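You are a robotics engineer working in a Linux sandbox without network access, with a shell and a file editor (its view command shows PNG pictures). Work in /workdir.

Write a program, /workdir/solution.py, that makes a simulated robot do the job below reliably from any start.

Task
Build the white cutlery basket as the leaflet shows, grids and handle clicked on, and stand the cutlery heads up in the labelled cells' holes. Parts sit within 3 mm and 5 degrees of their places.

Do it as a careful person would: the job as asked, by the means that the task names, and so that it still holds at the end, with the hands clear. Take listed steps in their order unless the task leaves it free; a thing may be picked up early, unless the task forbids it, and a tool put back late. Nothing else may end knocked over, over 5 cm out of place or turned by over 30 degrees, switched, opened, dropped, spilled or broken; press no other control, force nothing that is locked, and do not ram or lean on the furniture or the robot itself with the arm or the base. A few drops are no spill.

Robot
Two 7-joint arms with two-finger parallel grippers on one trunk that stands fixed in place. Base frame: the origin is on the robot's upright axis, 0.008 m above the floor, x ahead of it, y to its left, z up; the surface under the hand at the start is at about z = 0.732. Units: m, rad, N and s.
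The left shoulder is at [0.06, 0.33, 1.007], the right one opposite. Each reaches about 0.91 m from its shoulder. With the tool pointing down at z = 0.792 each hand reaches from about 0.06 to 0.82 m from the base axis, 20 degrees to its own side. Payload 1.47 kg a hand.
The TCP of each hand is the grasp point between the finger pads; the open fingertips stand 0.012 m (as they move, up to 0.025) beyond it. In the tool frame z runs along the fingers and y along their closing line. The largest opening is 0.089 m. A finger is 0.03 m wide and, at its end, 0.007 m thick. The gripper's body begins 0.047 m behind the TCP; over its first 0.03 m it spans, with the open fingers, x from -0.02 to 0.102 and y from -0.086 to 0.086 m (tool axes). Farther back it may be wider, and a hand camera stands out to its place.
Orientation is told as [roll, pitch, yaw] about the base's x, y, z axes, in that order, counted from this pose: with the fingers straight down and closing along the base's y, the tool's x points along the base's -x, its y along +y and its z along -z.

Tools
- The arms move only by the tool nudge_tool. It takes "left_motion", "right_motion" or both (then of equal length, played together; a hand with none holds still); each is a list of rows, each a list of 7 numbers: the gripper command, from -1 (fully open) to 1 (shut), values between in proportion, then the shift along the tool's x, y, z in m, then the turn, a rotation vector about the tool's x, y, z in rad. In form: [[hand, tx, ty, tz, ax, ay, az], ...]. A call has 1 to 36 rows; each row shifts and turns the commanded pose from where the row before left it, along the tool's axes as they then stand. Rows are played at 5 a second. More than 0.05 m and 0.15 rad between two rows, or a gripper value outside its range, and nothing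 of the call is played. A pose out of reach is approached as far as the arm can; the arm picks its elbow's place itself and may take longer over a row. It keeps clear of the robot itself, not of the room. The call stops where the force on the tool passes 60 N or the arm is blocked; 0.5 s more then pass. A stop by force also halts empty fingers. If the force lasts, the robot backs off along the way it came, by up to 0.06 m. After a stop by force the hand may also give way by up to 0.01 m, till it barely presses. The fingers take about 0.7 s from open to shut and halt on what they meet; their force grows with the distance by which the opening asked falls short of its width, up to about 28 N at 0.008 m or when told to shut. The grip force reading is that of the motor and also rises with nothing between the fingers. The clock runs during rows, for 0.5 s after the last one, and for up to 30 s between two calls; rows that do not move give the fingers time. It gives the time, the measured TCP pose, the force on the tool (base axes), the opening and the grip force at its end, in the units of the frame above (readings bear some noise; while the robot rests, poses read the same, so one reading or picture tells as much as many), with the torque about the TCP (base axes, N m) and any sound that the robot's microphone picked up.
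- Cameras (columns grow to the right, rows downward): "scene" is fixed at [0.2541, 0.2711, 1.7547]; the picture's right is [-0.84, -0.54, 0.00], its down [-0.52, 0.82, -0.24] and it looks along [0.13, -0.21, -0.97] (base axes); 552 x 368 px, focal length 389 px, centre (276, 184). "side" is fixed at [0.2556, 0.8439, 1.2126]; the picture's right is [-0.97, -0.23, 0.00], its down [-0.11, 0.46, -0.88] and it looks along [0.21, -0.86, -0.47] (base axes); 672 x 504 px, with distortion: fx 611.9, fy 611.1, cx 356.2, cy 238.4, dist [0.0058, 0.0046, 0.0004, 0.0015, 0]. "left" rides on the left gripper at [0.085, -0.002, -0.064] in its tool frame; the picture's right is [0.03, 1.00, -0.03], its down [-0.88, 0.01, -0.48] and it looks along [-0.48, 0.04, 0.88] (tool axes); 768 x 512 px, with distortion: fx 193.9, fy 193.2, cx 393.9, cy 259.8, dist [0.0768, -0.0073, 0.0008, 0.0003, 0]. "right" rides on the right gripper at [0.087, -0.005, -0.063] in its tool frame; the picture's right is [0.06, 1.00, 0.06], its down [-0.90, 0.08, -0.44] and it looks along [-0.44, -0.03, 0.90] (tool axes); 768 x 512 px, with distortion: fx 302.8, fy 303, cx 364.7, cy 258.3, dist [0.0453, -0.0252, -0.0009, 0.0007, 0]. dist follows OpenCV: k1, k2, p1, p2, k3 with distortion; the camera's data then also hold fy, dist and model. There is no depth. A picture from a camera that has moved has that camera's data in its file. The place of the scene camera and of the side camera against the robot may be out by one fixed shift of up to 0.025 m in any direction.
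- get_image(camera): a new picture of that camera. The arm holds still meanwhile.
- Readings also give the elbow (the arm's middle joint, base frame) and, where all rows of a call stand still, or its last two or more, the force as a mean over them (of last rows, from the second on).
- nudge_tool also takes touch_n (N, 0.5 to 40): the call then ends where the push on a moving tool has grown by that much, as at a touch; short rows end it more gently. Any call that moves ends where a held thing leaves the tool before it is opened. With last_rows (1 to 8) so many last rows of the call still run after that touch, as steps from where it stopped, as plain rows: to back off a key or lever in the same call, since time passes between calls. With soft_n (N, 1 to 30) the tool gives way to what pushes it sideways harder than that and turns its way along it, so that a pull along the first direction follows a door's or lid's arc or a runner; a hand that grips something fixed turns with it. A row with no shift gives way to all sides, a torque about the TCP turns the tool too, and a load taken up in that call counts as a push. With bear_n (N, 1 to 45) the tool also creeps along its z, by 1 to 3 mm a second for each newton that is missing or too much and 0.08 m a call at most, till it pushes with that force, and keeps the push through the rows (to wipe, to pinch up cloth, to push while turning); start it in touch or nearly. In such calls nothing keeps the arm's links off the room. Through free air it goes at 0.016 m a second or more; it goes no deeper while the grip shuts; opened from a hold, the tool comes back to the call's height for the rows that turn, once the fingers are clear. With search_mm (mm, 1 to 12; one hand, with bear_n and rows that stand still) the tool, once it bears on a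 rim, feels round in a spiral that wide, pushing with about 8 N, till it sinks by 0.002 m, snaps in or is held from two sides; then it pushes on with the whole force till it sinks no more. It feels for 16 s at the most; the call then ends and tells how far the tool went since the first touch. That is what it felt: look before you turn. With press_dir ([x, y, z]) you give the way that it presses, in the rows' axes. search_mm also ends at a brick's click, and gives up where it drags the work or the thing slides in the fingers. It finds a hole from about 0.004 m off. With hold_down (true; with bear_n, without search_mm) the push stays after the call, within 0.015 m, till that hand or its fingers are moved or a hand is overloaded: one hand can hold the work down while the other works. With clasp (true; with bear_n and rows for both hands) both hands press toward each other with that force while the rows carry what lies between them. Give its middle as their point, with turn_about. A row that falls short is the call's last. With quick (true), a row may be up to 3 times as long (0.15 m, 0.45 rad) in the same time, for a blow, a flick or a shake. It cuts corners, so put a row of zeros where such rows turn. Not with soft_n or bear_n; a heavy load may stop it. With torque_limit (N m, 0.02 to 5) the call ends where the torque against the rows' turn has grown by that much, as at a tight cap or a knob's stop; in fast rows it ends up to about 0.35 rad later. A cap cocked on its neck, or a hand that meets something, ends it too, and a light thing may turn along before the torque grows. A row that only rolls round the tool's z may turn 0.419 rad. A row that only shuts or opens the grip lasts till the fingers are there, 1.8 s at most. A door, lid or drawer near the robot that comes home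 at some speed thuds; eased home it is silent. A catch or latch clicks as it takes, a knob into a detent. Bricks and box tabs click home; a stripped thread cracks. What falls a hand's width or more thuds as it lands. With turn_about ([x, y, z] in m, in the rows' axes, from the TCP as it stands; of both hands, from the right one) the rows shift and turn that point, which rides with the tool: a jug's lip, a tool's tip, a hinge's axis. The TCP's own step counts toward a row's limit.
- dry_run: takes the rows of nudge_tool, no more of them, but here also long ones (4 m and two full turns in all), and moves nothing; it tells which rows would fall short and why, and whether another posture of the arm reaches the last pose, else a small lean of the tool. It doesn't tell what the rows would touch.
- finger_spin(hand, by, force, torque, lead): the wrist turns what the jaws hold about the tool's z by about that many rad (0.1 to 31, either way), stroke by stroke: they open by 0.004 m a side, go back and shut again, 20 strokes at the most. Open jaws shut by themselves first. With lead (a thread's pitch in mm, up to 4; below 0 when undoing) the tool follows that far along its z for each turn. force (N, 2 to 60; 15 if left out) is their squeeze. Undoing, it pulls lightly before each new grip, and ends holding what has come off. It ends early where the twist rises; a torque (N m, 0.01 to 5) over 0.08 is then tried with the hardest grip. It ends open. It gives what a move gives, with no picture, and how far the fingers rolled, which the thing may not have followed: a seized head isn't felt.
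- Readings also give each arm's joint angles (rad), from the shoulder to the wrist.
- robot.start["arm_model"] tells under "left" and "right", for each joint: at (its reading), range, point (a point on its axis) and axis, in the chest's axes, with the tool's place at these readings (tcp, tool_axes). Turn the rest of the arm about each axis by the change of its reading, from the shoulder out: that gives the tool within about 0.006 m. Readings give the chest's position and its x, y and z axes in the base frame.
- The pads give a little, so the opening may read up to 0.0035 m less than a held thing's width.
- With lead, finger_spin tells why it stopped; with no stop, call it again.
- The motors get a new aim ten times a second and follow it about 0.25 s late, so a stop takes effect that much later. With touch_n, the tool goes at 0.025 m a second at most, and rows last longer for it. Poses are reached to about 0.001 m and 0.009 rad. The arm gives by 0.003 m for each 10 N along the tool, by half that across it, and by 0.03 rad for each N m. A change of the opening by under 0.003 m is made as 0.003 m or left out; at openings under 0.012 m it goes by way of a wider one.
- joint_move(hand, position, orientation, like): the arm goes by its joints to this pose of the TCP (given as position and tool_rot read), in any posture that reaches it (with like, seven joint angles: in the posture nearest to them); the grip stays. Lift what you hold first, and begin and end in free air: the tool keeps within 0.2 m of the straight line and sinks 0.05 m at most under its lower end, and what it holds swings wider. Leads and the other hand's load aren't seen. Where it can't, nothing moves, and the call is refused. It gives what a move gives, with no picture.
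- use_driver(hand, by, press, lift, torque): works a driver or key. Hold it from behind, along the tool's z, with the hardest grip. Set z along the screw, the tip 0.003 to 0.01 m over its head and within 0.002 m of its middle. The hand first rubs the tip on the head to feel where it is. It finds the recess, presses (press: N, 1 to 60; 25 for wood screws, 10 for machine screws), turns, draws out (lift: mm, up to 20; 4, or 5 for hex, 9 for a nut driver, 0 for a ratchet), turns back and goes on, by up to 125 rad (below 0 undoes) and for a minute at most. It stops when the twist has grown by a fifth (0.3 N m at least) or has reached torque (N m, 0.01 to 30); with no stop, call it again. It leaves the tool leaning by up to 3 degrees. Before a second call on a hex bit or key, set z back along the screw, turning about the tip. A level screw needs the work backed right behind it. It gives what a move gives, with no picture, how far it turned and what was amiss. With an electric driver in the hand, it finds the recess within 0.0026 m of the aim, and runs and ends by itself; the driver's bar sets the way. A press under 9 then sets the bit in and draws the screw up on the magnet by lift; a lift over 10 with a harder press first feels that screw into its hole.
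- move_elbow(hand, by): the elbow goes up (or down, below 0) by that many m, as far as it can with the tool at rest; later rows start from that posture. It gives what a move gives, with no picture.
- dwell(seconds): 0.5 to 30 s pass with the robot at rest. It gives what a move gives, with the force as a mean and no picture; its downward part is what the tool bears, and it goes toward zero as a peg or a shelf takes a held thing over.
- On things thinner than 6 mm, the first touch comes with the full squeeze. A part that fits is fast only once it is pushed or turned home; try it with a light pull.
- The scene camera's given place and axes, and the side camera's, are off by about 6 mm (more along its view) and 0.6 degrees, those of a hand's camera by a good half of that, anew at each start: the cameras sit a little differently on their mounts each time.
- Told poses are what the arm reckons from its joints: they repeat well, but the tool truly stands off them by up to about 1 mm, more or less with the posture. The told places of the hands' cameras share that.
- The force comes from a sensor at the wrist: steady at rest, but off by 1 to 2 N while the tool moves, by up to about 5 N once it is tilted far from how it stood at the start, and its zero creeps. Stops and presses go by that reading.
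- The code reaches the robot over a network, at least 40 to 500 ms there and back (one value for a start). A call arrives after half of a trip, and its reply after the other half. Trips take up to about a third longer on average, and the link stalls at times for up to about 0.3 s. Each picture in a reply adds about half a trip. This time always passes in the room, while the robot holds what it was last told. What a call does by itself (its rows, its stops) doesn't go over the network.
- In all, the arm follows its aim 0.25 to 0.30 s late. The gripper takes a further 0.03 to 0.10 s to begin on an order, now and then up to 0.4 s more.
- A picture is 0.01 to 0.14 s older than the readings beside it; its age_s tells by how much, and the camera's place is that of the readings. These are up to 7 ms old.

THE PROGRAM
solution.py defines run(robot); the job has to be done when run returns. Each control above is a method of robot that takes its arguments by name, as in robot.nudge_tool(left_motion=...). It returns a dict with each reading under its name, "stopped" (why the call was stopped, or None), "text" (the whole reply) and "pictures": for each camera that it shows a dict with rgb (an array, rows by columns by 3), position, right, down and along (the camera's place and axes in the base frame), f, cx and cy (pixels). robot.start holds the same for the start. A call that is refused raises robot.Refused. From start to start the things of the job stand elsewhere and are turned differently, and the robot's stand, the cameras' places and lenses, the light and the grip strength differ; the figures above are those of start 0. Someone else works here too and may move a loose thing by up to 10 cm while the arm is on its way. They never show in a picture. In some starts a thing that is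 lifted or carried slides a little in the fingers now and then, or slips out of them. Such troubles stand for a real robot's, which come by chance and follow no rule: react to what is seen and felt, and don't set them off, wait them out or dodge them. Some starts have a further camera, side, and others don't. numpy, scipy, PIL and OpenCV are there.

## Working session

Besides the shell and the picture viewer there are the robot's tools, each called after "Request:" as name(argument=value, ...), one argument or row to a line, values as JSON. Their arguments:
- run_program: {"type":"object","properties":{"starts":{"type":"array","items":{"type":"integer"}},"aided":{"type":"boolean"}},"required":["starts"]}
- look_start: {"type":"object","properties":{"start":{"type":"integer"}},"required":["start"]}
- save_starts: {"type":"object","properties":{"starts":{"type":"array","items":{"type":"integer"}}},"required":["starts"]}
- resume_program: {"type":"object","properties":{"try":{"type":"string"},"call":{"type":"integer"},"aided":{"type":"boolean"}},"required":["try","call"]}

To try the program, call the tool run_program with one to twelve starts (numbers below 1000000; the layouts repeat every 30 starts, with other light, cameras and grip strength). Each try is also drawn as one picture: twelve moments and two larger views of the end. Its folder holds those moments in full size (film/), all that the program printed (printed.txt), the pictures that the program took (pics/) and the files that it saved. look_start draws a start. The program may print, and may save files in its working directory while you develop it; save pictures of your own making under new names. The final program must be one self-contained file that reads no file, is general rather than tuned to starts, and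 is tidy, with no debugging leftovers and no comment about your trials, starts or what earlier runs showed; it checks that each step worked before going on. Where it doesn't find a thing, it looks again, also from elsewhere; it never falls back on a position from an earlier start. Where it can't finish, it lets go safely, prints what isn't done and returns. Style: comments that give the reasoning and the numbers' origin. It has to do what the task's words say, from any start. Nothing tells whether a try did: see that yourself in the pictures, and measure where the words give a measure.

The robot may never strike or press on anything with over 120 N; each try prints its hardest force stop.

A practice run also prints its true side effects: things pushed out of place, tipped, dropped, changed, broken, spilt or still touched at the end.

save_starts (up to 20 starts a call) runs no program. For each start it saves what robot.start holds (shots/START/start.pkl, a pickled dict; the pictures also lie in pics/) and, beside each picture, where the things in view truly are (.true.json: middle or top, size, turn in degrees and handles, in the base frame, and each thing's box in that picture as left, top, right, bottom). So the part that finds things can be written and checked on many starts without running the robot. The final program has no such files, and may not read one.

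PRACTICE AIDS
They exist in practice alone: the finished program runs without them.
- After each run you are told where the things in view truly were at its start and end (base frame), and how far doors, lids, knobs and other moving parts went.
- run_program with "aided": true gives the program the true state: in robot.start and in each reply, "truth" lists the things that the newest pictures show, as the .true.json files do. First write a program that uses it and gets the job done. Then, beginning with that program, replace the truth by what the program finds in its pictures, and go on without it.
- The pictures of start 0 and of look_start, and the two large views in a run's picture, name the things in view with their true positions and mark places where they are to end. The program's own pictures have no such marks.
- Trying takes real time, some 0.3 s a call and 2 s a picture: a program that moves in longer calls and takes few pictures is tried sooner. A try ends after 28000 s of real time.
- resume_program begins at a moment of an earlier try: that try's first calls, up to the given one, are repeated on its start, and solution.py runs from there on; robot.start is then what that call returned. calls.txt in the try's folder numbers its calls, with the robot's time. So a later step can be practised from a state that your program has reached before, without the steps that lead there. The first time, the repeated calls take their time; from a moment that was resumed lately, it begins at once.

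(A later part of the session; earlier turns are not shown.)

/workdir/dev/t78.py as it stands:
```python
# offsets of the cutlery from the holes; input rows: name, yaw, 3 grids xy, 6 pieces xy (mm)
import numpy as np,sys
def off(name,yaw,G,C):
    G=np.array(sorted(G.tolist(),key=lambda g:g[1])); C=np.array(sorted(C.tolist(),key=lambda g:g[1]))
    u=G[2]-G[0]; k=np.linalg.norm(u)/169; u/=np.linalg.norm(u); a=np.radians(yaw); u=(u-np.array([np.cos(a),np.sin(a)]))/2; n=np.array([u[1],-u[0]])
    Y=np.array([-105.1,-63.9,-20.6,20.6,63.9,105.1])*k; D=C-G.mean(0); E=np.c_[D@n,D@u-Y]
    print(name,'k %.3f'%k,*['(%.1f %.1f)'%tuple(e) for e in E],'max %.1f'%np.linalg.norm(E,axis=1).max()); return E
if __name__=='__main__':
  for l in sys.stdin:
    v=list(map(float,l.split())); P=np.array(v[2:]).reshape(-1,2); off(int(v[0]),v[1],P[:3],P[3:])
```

Request:
run_program(
  starts=[2109,1011,1012,1013,1014,1016,1017,1018,1019,1026,1028],
)

```text
start 2109: the program ran to its end; ended at 1502 s after 929 calls; force stops 0; side effects: none; picture: runs/059_start2109/film.png
truly, at the start (base frame, m): grey divider middle [0.648, 0.264, 0.794], turned -64.0 degrees; grey divider middle [0.663, 0.242, 0.794], turned -79.0 degrees; blue fork middle [0.718, -0.106, 0.772], turned -79.0 degrees; blue fork middle [0.74, -0.217, 0.772], turned -79.0 degrees; red spoon middle [0.745, -0.254, 0.772], turned -79.0 degrees; red spoon middle [0.724, -0.144, 0.772], turned -79.0 degrees; yellow teaspoon middle [0.716, -0.184, 0.772], turned -79.0 degrees; yellow teaspoon middle [0.73, -0.296, 0.772], turned -79.0 degrees; teal grid middle [0.509, 0.426, 0.762], turned 167.0 degrees; teal grid middle [0.557, 0.081, 0.763], turned 107.0 degrees; teal grid middle [0.662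, 0.437, 0.763], turned 152.0 degrees; teal handle middle [0.74, 0.378, 0.805], turned -120.0 degrees
truly, at the end (base frame, m): grey divider middle [0.746, 0.031, 0.798], turned -79.0 degrees; grey divider middle [0.729, 0.117, 0.798], turned 101.0 degrees; blue fork middle [0.717, 0.181, 0.853], turned -79.0 degrees; blue fork middle [0.725, 0.14, 0.853], turned -79.0 degrees; red spoon middle [0.733, 0.095, 0.851], turned -79.0 degrees; red spoon middle [0.74, 0.053, 0.851], turned -79.0 degrees; yellow teaspoon middle [0.76, -0.033, 0.836], turned -79.0 degrees; yellow teaspoon middle [0.75, 0.008, 0.836], turned -79.0 degrees; teal grid middle [0.754, -0.012, 0.841], turned -79.0 degrees; teal grid middle [0.737, 0.074, 0.841], turned 101.0 degrees; teal grid middle [0.721, 0.16, 0.841], turned 101.0 degrees; teal handle middle [0.771, 0.08, 0.854], turned 101.0 degrees
Trying again: the basket is no longer where it was.
The basket is built and the cutlery stands in it.

start 1011: the program ran to its end; ended at 1371 s after 846 calls; force stops 0; side effects: none; picture: runs/059_start1011/film.png
truly, at the start (base frame, m): grey divider middle [0.594, 0.262, 0.779], turned -95.0 degrees; grey divider middle [0.591, 0.219, 0.779], turned -95.0 degrees; blue fork middle [0.55, -0.116, 0.758], turned -95.0 degrees; blue fork middle [0.541, -0.223, 0.758], turned -95.0 degrees; red spoon middle [0.536, -0.259, 0.758], turned -95.0 degrees; red spoon middle [0.545, -0.151, 0.758], turned -95.0 degrees; yellow teaspoon middle [0.528, -0.186, 0.758], turned -95.0 degrees; yellow teaspoon middle [0.519, -0.294, 0.758], turned -95.0 degrees; teal grid middle [0.442, 0.137, 0.75], turned 89.0 degrees; teal grid middle [0.463, 0.024, 0.75], turned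 -95.0 degrees; teal grid middle [0.631, 0.438, 0.741], turned 177.0 degrees; teal handle middle [0.715, 0.303, 0.79], turned -143.0 degrees; white cutlery basket middle [0.621, 0.044, 0.782], turned -95.0 degrees; cutlery basket board middle [0.576, 0.048, 0.746], turned -95.0 degrees
truly, at the end (base frame, m): grey divider middle [0.611, 0.003, 0.783], turned -95.0 degrees; grey divider middle [0.618, 0.086, 0.783], turned -95.0 degrees; blue fork middle [0.625, 0.147, 0.837], turned -95.0 degrees; blue fork middle [0.621, 0.107, 0.837], turned -95.0 degrees; red spoon middle [0.616, 0.064, 0.835], turned -95.0 degrees; red spoon middle [0.613, 0.025, 0.835], turned -95.0 degrees; yellow teaspoon middle [0.609, -0.018, 0.82], turned -95.0 degrees; yellow teaspoon middle [0.606, -0.057, 0.82], turned -95.0 degrees; teal grid middle [0.615, 0.045, 0.825], turned 85.0 degrees; teal grid middle [0.608, -0.039, 0.825], turned 85.0 degrees; teal grid middle [0.622, 0.128, 0.825], turned -95.0 degrees; teal handle middle [0.647, 0.042, 0.837], turned 85.0 degrees
The basket is built and the cutlery stands in it.

start 1012: the program ran to its end; ended at 1545 s after 977 calls; force stops 0; side effects: none; picture: runs/059_start1012/film.png
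truly, at the start (base frame, m): grey divider middle [0.484, 0.244, 0.787], turned -98.0 degrees; grey divider middle [0.478, 0.201, 0.787], turned -98.0 degrees; blue fork middle [0.419, -0.132, 0.766], turned -98.0 degrees; blue fork middle [0.404, -0.24, 0.766], turned -98.0 degrees; red spoon middle [0.398, -0.275, 0.766], turned -98.0 degrees; red spoon middle [0.412, -0.168, 0.766], turned -98.0 degrees; yellow teaspoon middle [0.393, -0.202, 0.766], turned -98.0 degrees; yellow teaspoon middle [0.388, -0.312, 0.766], turned -98.0 degrees; teal grid middle [0.432, 0.358, 0.757], turned -108.0 degrees; teal grid middle [0.408, 0.142, 0.757], turned 105.0 degrees; teal grid middle [0.52, 0.394, 0.757], turned 67.0 degrees; teal handle middle [0.58, 0.286, 0.798], turned 140.0 degrees; white cutlery basket middle [0.5, 0.025, 0.789], turned -98.0 degrees; cutlery basket board middle [0.455, 0.031, 0.754], turned -98.0 degrees; basket leaflet middle [0.769, 0.073, 0.87], turned -93.0 degrees
truly, at the end (base frame, m): grey divider middle [0.487, -0.017, 0.791], turned 82.0 degrees; grey divider middle [0.498, 0.067, 0.791], turned -98.0 degrees; blue fork middle [0.508, 0.129, 0.845], turned -98.0 degrees; blue fork middle [0.503, 0.089, 0.845], turned -98.0 degrees; red spoon middle [0.495, 0.046, 0.843], turned -98.0 degrees; red spoon middle [0.489, 0.004, 0.843], turned -98.0 degrees; yellow teaspoon middle [0.484, -0.038, 0.828], turned -98.0 degrees; yellow teaspoon middle [0.478, -0.076, 0.828], turned -98.0 degrees; teal grid middle [0.493, 0.025, 0.833], turned -98.0 degrees; teal grid middle [0.482, -0.058, 0.833], turned 82.0 degrees; teal grid middle [0.505, 0.109, 0.833], turned -98.0 degrees; teal handle middle [0.525, 0.021, 0.845], turned -98.0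 degrees; white cutlery basket middle [0.5, 0.024, 0.789], turned -98.0 degrees; cutlery basket board middle [0.455, 0.031, 0.754], turned -98.0 degrees
Trying again: the grid is no longer where it was.
Trying again: the basket is no longer where it was.
The basket is built and the cutlery stands in it.

start 1013: the program ran to its end; ended at 1531 s after 795 calls; force stops 0; side effects: none; picture: runs/059_start1013/film.png
truly, at the start (base frame, m): grey divider middle [0.399, 0.284, 0.786], turned -84.0 degrees; grey divider middle [0.403, 0.242, 0.786], turned -84.0 degrees; blue fork middle [0.423, -0.094, 0.765], turned -84.0 degrees; blue fork middle [0.433, -0.201, 0.765], turned -84.0 degrees; red spoon middle [0.435, -0.237, 0.765], turned -84.0 degrees; red spoon middle [0.424, -0.129, 0.765], turned -84.0 degrees; yellow teaspoon middle [0.413, -0.167, 0.765], turned -84.0 degrees; yellow teaspoon middle [0.424, -0.274, 0.765], turned -84.0 degrees; teal grid middle [0.29, 0.33, 0.757], turned -160.0 degrees; teal grid middle [0.296, 0.183, 0.757], turned 102.0 degrees; teal grid middle [0.396, 0.353, 0.757], turned 84.0 degrees; teal handle middle [0.495, 0.335, 0.797], turned 71.0 degrees; white cutlery basket middle [0.464, 0.077, 0.788], turned -84.0 degrees; cutlery basket board middle [0.419, 0.072, 0.753], turned -84.0 degrees; basket leaflet middle [0.732, 0.21, 0.869], turned -72.0 degrees
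truly, at the end (base frame, m): grey divider middle [0.453, 0.118, 0.79], turned -84.0 degrees; grey divider middle [0.461, 0.035, 0.79], turned 96.0 degrees; blue fork middle [0.448, 0.18, 0.843], turned -84.0 degrees; blue fork middle [0.451, 0.139, 0.843], turned -84.0 degrees; red spoon middle [0.455, 0.097, 0.841], turned -84.0 degrees; red spoon middle [0.458, 0.056, 0.841], turned -84.0 degrees; yellow teaspoon middle [0.466, -0.025, 0.827], turned -84.0 degrees; yellow teaspoon middle [0.462, 0.012, 0.827], turned -85.0 degrees; teal grid middle [0.465, -0.007, 0.831], turned -85.0 degrees; teal grid middle [0.457, 0.076, 0.831], turned -84.0 degrees; teal grid middle [0.449, 0.16, 0.831], turned -84.0 degrees; teal handle middle [0.489, 0.08, 0.843], turned 96.0 degrees; white cutlery basket middle [0.464, 0.077, 0.788], turned -84.0 degrees; cutlery basket board middle [0.419, 0.072, 0.753], turned -84.0 degrees
The basket is built and the cutlery stands in it.

start 1014: the program ran to its end; ended at 1342 s after 780 calls; force stops 0; side effects: none; picture: runs/059_start1014/film.png
truly, at the start (base frame, m): grey divider middle [0.546, 0.238, 0.783], turned -84.0 degrees; grey divider middle [0.558, 0.183, 0.783], turned -80.0 degrees; blue fork middle [0.603, -0.156, 0.762], turned -80.0 degrees; blue fork middle [0.621, -0.265, 0.762], turned -80.0 degrees; red spoon middle [0.625, -0.301, 0.762], turned -80.0 degrees; red spoon middle [0.607, -0.193, 0.762], turned -80.0 degrees; yellow teaspoon middle [0.598, -0.231, 0.762], turned -80.0 degrees; yellow teaspoon middle [0.617, -0.34, 0.762], turned -80.0 degrees; teal grid middle [0.522, 0.108, 0.753], turned -3.0 degrees; teal grid middle [0.392, 0.291, 0.753], turned 77.0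 degrees; teal grid middle [0.53, 0.356, 0.753], turned 61.0 degrees; teal handle middle [0.634, 0.308, 0.794], turned 156.0 degrees; white cutlery basket middle [0.632, 0.02, 0.786], turned -80.0 degrees; cutlery basket board middle [0.587, 0.012, 0.75], turned -80.0 degrees
truly, at the end (base frame, m): grey divider middle [0.632, -0.024, 0.787], turned 100.0 degrees; grey divider middle [0.618, 0.06, 0.787], turned -80.0 degrees; blue fork middle [0.609, 0.123, 0.842], turned -80.0 degrees; blue fork middle [0.615, 0.083, 0.842], turned -80.0 degrees; red spoon middle [0.628, -0.001, 0.84], turned -80.0 degrees; red spoon middle [0.621, 0.039, 0.84], turned -81.0 degrees; yellow teaspoon middle [0.643, -0.086, 0.825], turned -80.0 degrees; yellow teaspoon middle [0.636, -0.045, 0.825], turned -80.0 degrees; teal grid middle [0.611, 0.102, 0.83], turned 100.0 degrees; teal grid middle [0.626, 0.018, 0.83], turned 100.0 degrees; teal grid middle [0.64, -0.066, 0.83], turned -80.0 degrees; teal handle middle [0.658, 0.024, 0.842], turned -80.0 degrees
The basket is built and the cutlery stands in it.

start 1016: the program ran to its end; ended at 1241 s after 764 calls; force stops 0; side effects: none; picture: runs/059_start1016/film.png
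truly, at the start (base frame, m): grey divider middle [0.569, 0.251, 0.792], turned -80.0 degrees; grey divider middle [0.576, 0.209, 0.792], turned -80.0 degrees; blue fork middle [0.619, -0.121, 0.772], turned -80.0 degrees; blue fork middle [0.637, -0.226, 0.772], turned -80.0 degrees; red spoon middle [0.641, -0.261, 0.772], turned -80.0 degrees; red spoon middle [0.623, -0.156, 0.772], turned -80.0 degrees; yellow teaspoon middle [0.615, -0.193, 0.772], turned -80.0 degrees; yellow teaspoon middle [0.633, -0.298, 0.772], turned -80.0 degrees; teal grid middle [0.428, 0.359, 0.763], turned 97.0 degrees; teal grid middle [0.449, 0.181, 0.763], turned -126.0 degrees; teal grid middle [0.541, 0.389, 0.763], turned -150.0 degrees; teal handle middle [0.651, 0.342, 0.803], turned 1.0 degrees; white cutlery basket middle [0.648, 0.05, 0.795], turned -80.0 degrees; cutlery basket board middle [0.604, 0.043, 0.76], turned -80.0 degrees
truly, at the end (base frame, m): grey divider middle [0.648, 0.007, 0.796], turned 100.0 degrees; grey divider middle [0.634, 0.089, 0.796], turned 100.0 degrees; blue fork middle [0.625, 0.149, 0.849], turned -80.0 degrees; blue fork middle [0.632, 0.11, 0.849], turned -80.0 degrees; red spoon middle [0.646, 0.031, 0.847], turned -80.0 degrees; red spoon middle [0.637, 0.068, 0.847], turned -80.0 degrees; yellow teaspoon middle [0.659, -0.051, 0.833], turned -81.0 degrees; yellow teaspoon middle [0.652, -0.012, 0.833], turned -81.0 degrees; teal grid middle [0.642, 0.048, 0.837], turned -80.0 degrees; teal grid middle [0.628, 0.13, 0.837], turned 100.0 degrees; teal grid middle [0.656, -0.033, 0.837], turned 100.0 degrees; teal handle middle [0.673, 0.054, 0.849], turned -80.0 degrees
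The basket is built and the cutlery stands in it.

start 1017: the program ran to its end; ended at 1356 s after 780 calls; force stops 0; side effects: none; picture: runs/059_start1017/film.png
truly, at the start (base frame, m): grey divider middle [0.37, 0.238, 0.79], turned -88.0 degrees; grey divider middle [0.394, 0.187, 0.79], turned -89.0 degrees; blue fork middle [0.385, -0.144, 0.769], turned -89.0 degrees; blue fork middle [0.386, -0.25, 0.769], turned -89.0 degrees; red spoon middle [0.385, -0.286, 0.769], turned -89.0 degrees; red spoon middle [0.384, -0.18, 0.769], turned -89.0 degrees; yellow teaspoon middle [0.37, -0.215, 0.769], turned -89.0 degrees; yellow teaspoon middle [0.371, -0.321, 0.769], turned -89.0 degrees; teal grid middle [0.244, 0.279, 0.761], turned 59.0 degrees; teal grid middle [0.259, 0.08, 0.761], turned 4.0 degrees; teal grid middle [0.426, 0.393, 0.759], turned -59.0 degrees; teal handle middle [0.474, 0.272, 0.801], turned 47.0 degrees; white cutlery basket middle [0.44, 0.019, 0.792], turned -89.0 degrees; cutlery basket board middle [0.396, 0.018, 0.757], turned -89.0 degrees; basket leaflet middle [0.736, 0.064, 0.874], turned -71.0 degrees
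truly, at the end (base frame, m): grey divider middle [0.434, -0.022, 0.794], turned 91.0 degrees; grey divider middle [0.433, 0.06, 0.794], turned -89.0 degrees; blue fork middle [0.433, 0.121, 0.846], turned -89.0 degrees; blue fork middle [0.433, 0.082, 0.846], turned -89.0 degrees; red spoon middle [0.432, 0.039, 0.844], turned -89.0 degrees; red spoon middle [0.433, 0.0, 0.844], turned -89.0 degrees; yellow teaspoon middle [0.433, -0.043, 0.83], turned -89.0 degrees; yellow teaspoon middle [0.434, -0.084, 0.83], turned -90.0 degrees; teal grid middle [0.434, -0.063, 0.835], turned 90.0 degrees; teal grid middle [0.433, 0.019, 0.835], turned 91.0 degrees; teal grid middle [0.432, 0.101, 0.835], turned -89.0 degrees; teal handle middle [0.465, 0.02, 0.846], turned 91.0 degrees; white cutlery basket middle [0.44, 0.019, 0.792], turned -89.0 degrees; cutlery basket board middle [0.396, 0.018, 0.757], turned -89.0 degrees
The basket is built and the cutlery stands in it.

start 1018: the program ran to its end; ended at 1323 s after 779 calls; force stops 0; side effects: none; picture: runs/059_start1018/film.png
truly, at the start (base frame, m): grey divider middle [0.455, 0.247, 0.788], turned -85.0 degrees; grey divider middle [0.458, 0.205, 0.788], turned -85.0 degrees; blue fork middle [0.476, -0.127, 0.767], turned -85.0 degrees; blue fork middle [0.485, -0.233, 0.767], turned -85.0 degrees; red spoon middle [0.487, -0.268, 0.767], turned -85.0 degrees; red spoon middle [0.477, -0.162, 0.767], turned -85.0 degrees; yellow teaspoon middle [0.466, -0.199, 0.767], turned -85.0 degrees; yellow teaspoon middle [0.476, -0.305, 0.767], turned -85.0 degrees; teal grid middle [0.285, 0.405, 0.755], turned 135.0 degrees; teal grid middle [0.382, 0.161, 0.759], turned 101.0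 degrees; teal grid middle [0.479, 0.31, 0.759], turned 95.0 degrees; teal handle middle [0.559, 0.311, 0.798], turned -113.0 degrees; white cutlery basket middle [0.518, 0.041, 0.79], turned -85.0 degrees; cutlery basket board middle [0.474, 0.037, 0.755], turned -85.0 degrees; basket leaflet middle [0.772, 0.04, 0.872], turned -83.0 degrees
truly, at the end (base frame, m): grey divider middle [0.515, -0.001, 0.791], turned -85.0 degrees; grey divider middle [0.508, 0.081, 0.791], turned -85.0 degrees; blue fork middle [0.503, 0.142, 0.844], turned -85.0 degrees; blue fork middle [0.506, 0.102, 0.844], turned -85.0 degrees; red spoon middle [0.512, 0.02, 0.842], turned -85.0 degrees; red spoon middle [0.509, 0.06, 0.842], turned -85.0 degrees; yellow teaspoon middle [0.516, -0.023, 0.828], turned -85.0 degrees; yellow teaspoon middle [0.52, -0.063, 0.828], turned -85.0 degrees; teal grid middle [0.511, 0.04, 0.832], turned 95.0 degrees; teal grid middle [0.504, 0.123, 0.832], turned -85.0 degrees; teal grid middle [0.519, -0.042, 0.832], turned 95.0 degrees; teal handle middle [0.543, 0.043, 0.844], turned -85.0 degrees; white cutlery basket middle [0.518, 0.041, 0.79], turned -85.0 degrees
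The basket is built and the cutlery stands in it.

start 1019: the program ran to its end; ended at 1564 s after 803 calls; force stops 0; side effects: none; picture: runs/059_start1019/film.png
truly, at the start (base frame, m): grey divider middle [0.396, 0.224, 0.794], turned -88.0 degrees; grey divider middle [0.397, 0.181, 0.794], turned -88.0 degrees; blue fork middle [0.396, -0.164, 0.773], turned -88.0 degrees; blue fork middle [0.4, -0.274, 0.773], turned -88.0 degrees; red spoon middle [0.399, -0.311, 0.773], turned -88.0 degrees; red spoon middle [0.395, -0.2, 0.773], turned -88.0 degrees; yellow teaspoon middle [0.382, -0.238, 0.773], turned -88.0 degrees; yellow teaspoon middle [0.385, -0.348, 0.773], turned -88.0 degrees; teal grid middle [0.265, 0.365, 0.764], turned -132.0 degrees; teal grid middle [0.261, 0.016, 0.764], turned 106.0 degrees; teal grid middle [0.423, 0.293, 0.764], turned 135.0 degrees; teal handle middle [0.511, 0.257, 0.805], turned -66.0 degrees; white cutlery basket middle [0.449, 0.007, 0.797], turned -88.0 degrees; cutlery basket board middle [0.403, 0.006, 0.76], turned -88.0 degrees; basket leaflet middle [0.721, -0.011, 0.877], turned -100.0 degrees
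truly, at the end (base frame, m): grey divider middle [0.443, -0.036, 0.798], turned -88.0 degrees; grey divider middle [0.44, 0.049, 0.798], turned -88.0 degrees; blue fork middle [0.44, 0.112, 0.853], turned -88.0 degrees; blue fork middle [0.44, 0.072, 0.853], turned -88.0 degrees; red spoon middle [0.442, -0.015, 0.851], turned -88.0 degrees; red spoon middle [0.441, 0.028, 0.851], turned -88.0 degrees; yellow teaspoon middle [0.445, -0.1, 0.836], turned -88.0 degrees; yellow teaspoon middle [0.444, -0.06, 0.836], turned -88.0 degrees; teal grid middle [0.442, 0.007, 0.841], turned 92.0 degrees; teal grid middle [0.445, -0.079, 0.841], turned -88.0 degrees; teal grid middle [0.439, 0.092, 0.841], turned -88.0 degrees; teal handle middle [0.475, 0.008, 0.853], turned 92.0 degrees; white cutlery basket middle [0.45, 0.007, 0.797], turned -88.0 degrees; cutlery basket board middle [0.403, 0.006, 0.76], turned -88.0 degrees
The basket is built and the cutlery stands in it.

start 1026: the program ran to its end; ended at 1408 s after 783 calls; force stops 0; side effects: none; picture: runs/059_start1026/film.png
truly, at the start (base frame, m): grey divider middle [0.514, 0.272, 0.795], turned -90.0 degrees; grey divider middle [0.514, 0.228, 0.795], turned -90.0 degrees; blue fork middle [0.503, -0.119, 0.773], turned -90.0 degrees; blue fork middle [0.504, -0.23, 0.773], turned -90.0 degrees; red spoon middle [0.503, -0.267, 0.773], turned -90.0 degrees; red spoon middle [0.502, -0.156, 0.773], turned -90.0 degrees; yellow teaspoon middle [0.487, -0.193, 0.773], turned -90.0 degrees; yellow teaspoon middle [0.488, -0.304, 0.773], turned -90.0 degrees; teal grid middle [0.451, 0.321, 0.765], turned -49.0 degrees; teal grid middle [0.395, 0.067, 0.765], turned 159.0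 degrees; teal grid middle [0.555, 0.41, 0.765], turned 32.0 degrees; teal handle middle [0.62, 0.343, 0.806], turned 152.0 degrees; white cutlery basket middle [0.562, 0.052, 0.798], turned -90.0 degrees; cutlery basket board middle [0.515, 0.052, 0.761], turned -90.0 degrees; basket leaflet middle [0.814, 0.124, 0.877], turned -83.0 degrees
truly, at the end (base frame, m): grey divider middle [0.555, 0.008, 0.799], turned 90.0 degrees; grey divider middle [0.554, 0.095, 0.799], turned -90.0 degrees; blue fork middle [0.554, 0.117, 0.854], turned -89.0 degrees; blue fork middle [0.555, 0.158, 0.854], turned -89.0 degrees; red spoon middle [0.554, 0.031, 0.852], turned -90.0 degrees; red spoon middle [0.554, 0.073, 0.852], turned -89.0 degrees; yellow teaspoon middle [0.557, -0.056, 0.837], turned -90.0 degrees; yellow teaspoon middle [0.554, -0.015, 0.837], turned -90.0 degrees; teal grid middle [0.555, 0.052, 0.842], turned -90.0 degrees; teal grid middle [0.554, 0.138, 0.842], turned 91.0 degrees; teal grid middle [0.555, -0.034, 0.842], turned -90.0 degrees; teal handle middle [0.588, 0.052, 0.854], turned 91.0 degrees
Trying again: the grid is no longer where it was.
The basket is built and the cutlery stands in it.

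start 1028: the program ran to its end; ended at 1528 s after 786 calls; force stops 0; side effects: none; picture: runs/059_start1028/film.png
truly, at the start (base frame, m): grey divider middle [0.435, 0.181, 0.783], turned -94.0 degrees; grey divider middle [0.432, 0.14, 0.783], turned -94.0 degrees; blue fork middle [0.396, -0.191, 0.762], turned -94.0 degrees; blue fork middle [0.389, -0.297, 0.762], turned -94.0 degrees; red spoon middle [0.384, -0.332, 0.762], turned -94.0 degrees; red spoon middle [0.392, -0.226, 0.762], turned -94.0 degrees; yellow teaspoon middle [0.375, -0.261, 0.762], turned -94.0 degrees; yellow teaspoon middle [0.367, -0.367, 0.762], turned -94.0 degrees; teal grid middle [0.364, 0.314, 0.754], turned -175.0 degrees; teal grid middle [0.29, 0.119, 0.754], turned -66.0 degrees; teal grid middle [0.471, 0.289, 0.754], turned 166.0 degrees; teal handle middle [0.525, 0.224, 0.793], turned -179.0 degrees; white cutlery basket middle [0.464, -0.032, 0.785], turned -94.0 degrees; cutlery basket board middle [0.42, -0.029, 0.75], turned -94.0 degrees
truly, at the end (base frame, m): grey divider middle [0.46, 0.009, 0.786], turned 86.0 degrees; grey divider middle [0.454, -0.073, 0.786], turned -95.0 degrees; blue fork middle [0.466, 0.07, 0.839], turned -94.0 degrees; blue fork middle [0.463, 0.03, 0.839], turned -94.0 degrees; red spoon middle [0.456, -0.052, 0.837], turned -94.0 degrees; red spoon middle [0.459, -0.012, 0.837], turned -94.0 degrees; yellow teaspoon middle [0.45, -0.132, 0.823], turned -94.0 degrees; yellow teaspoon middle [0.453, -0.093, 0.823], turned -94.0 degrees; teal grid middle [0.457, -0.032, 0.828], turned -94.0 degrees; teal grid middle [0.463, 0.05, 0.828], turned 86.0 degrees; teal grid middle [0.451, -0.114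, 0.828], turned 86.0 degrees; teal handle middle [0.489, -0.034, 0.839], turned -94.0 degrees; white cutlery basket middle [0.464, -0.032, 0.785], turned -94.0 degrees; cutlery basket board middle [0.42, -0.029, 0.75], turned -94.0 degrees
The basket is built and the cutlery stands in it.
```

```bash
cd /workdir; python3 dev/t78.py <<'E'
2109 -79 754 -12 737 74 721 160 717 181 725 140 733 95 740 53 760 -33 750 8
1011 -95 615 45 608 -39 622 128 625 147 621 107 616 64 613 25 609 -18 606 -57
1012 -98 493 25 482 -58 505 109 508 129 503 89 495 46 489 4 484 -38 478 -76
1013 -84.3 465 -7 457 76 449 160 448 180 451 139 455 97 458 56 466 -25 462 12
1014 -80 611 102 626 18 640 -66 609 123 615 83 628 -1 621 39 643 -86 636 -45
1016 -80 642 48 628 130 656 -33 625 149 632 110 646 31 637 68 659 -51 652 -12
1017 -89.3 434 -63 433 19 432 101 433 121 433 82 432 39 433 0 433 -43 434 -84
1018 -85 511 40 504 123 519 -42 503 142 506 102 512 20 509 60 516 -23 520 -63
1019 -88 442 7 445 -79 439 92 440 112 440 72 442 -15 441 28 445 -100 444 -60
1026 -89.6 555 52 554 138 555 -34 554 117 555 158 554 31 554 73 557 -56 554 -15
1028 -94 457 -32 463 50 451 -114 466 70 463 30 456 -52 459 -12 450 -132 453 -93
E
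python3 - <<'E'
import glob,cv2,numpy as np
ims=[]
for d in sorted(glob.glob('runs/059_*')):
    f=sorted(glob.glob(d+'/pics/*_right.png'),key=lambda p:int(p.split('/')[-1].split('_')[0]))[-1]
    im=cv2.imread(f)[40:340,190:550].copy(); cv2.putText(im,d[-4:],(5,20),0,0.7,(0,0,255),2); ims.append(im)
ims.append(0*ims[0])
cv2.imwrite('/tmp/ends.png',np.vstack([np.hstack(ims[i:i+4]) for i in (0,4,8)]))
E
cmp solution.py old/final_v2.py && cmp solution.py runs/059_start1028/solution.py && echo same
```

```text
2109 k 1.036 (2.0 -0.4) (-0.1 -1.0) (-1.4 0.2) (-0.3 0.1) (0.4 0.9) (0.3 -0.0) max 2.0
1011 k 0.992 (-0.3 2.2) (-0.6 0.4) (-0.3 0.7) (-0.7 -1.1) (0.7 -0.7) (1.2 -1.4) max 2.2
1012 k 0.997 (-1.2 2.4) (-0.5 -0.3) (-1.4 -1.2) (-1.2 0.2) (0.8 0.7) (0.2 -0.1) max 2.7
1013 k 0.993 (-0.9 2.6) (-1.3 -1.1) (-1.0 0.1) (0.0 0.3) (0.1 -0.5) (1.1 -0.3) max 2.8
1014 k 1.009 (-0.8 0.6) (-0.6 0.6) (-1.0 1.7) (-1.0 0.7) (0.7 1.4) (1.6 0.3) max 1.9
1016 k 0.979 (-0.3 2.1) (-0.5 1.4) (1.0 2.4) (-1.6 0.1) (0.7 -0.1) (0.5 -0.8) max 2.6
1017 k 0.970 (-0.3 -1.0) (-0.8 0.0) (-0.2 1.0) (-0.8 0.0) (0.8 1.0) (1.2 -0.0) max 1.2
1018 k 0.980 (-0.5 -0.7) (-1.0 -0.9) (-1.1 -0.1) (-0.6 -0.4) (0.2 -0.7) (0.7 -1.0) max 1.3
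1019 k 1.012 (-0.7 -0.3) (-0.3 -2.0) (-0.8 -0.8) (-0.3 0.5) (0.3 0.7) (1.7 -1.1) max 2.0
1026 k 1.018 (1.6 -1.0) (-1.1 -2.0) (-0.8 -0.0) (-0.5 0.0) (-0.3 -0.0) (1.0 -1.0) max 2.2
1028 k 0.973 (0.2 2.0) (0.4 1.0) (0.4 0.0) (0.6 0.0) (1.6 0.1) (1.7 0.1) max 2.0
same
```

View /tmp/ends.png

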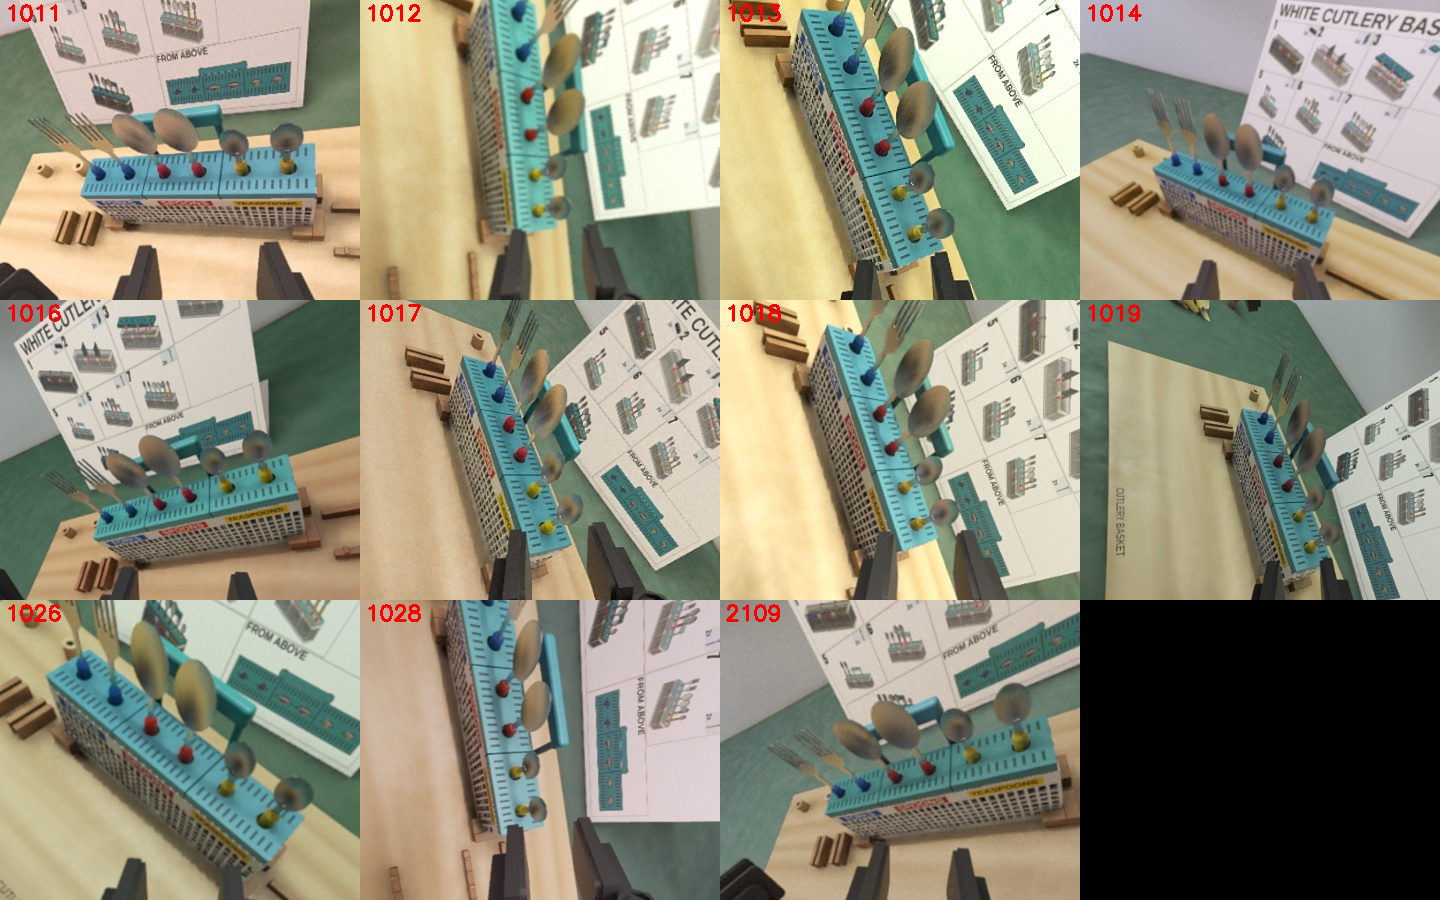

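```bash
cd /workdir && cmp solution.py old/final_v2.py && echo same && python3 -m py_compile solution.py && wc -l solution.py && grep -n -E "open\(|truth|np\.load|imread|imwrite|pickle" solution.py | head
```

```text
same
2283 solution.py
```

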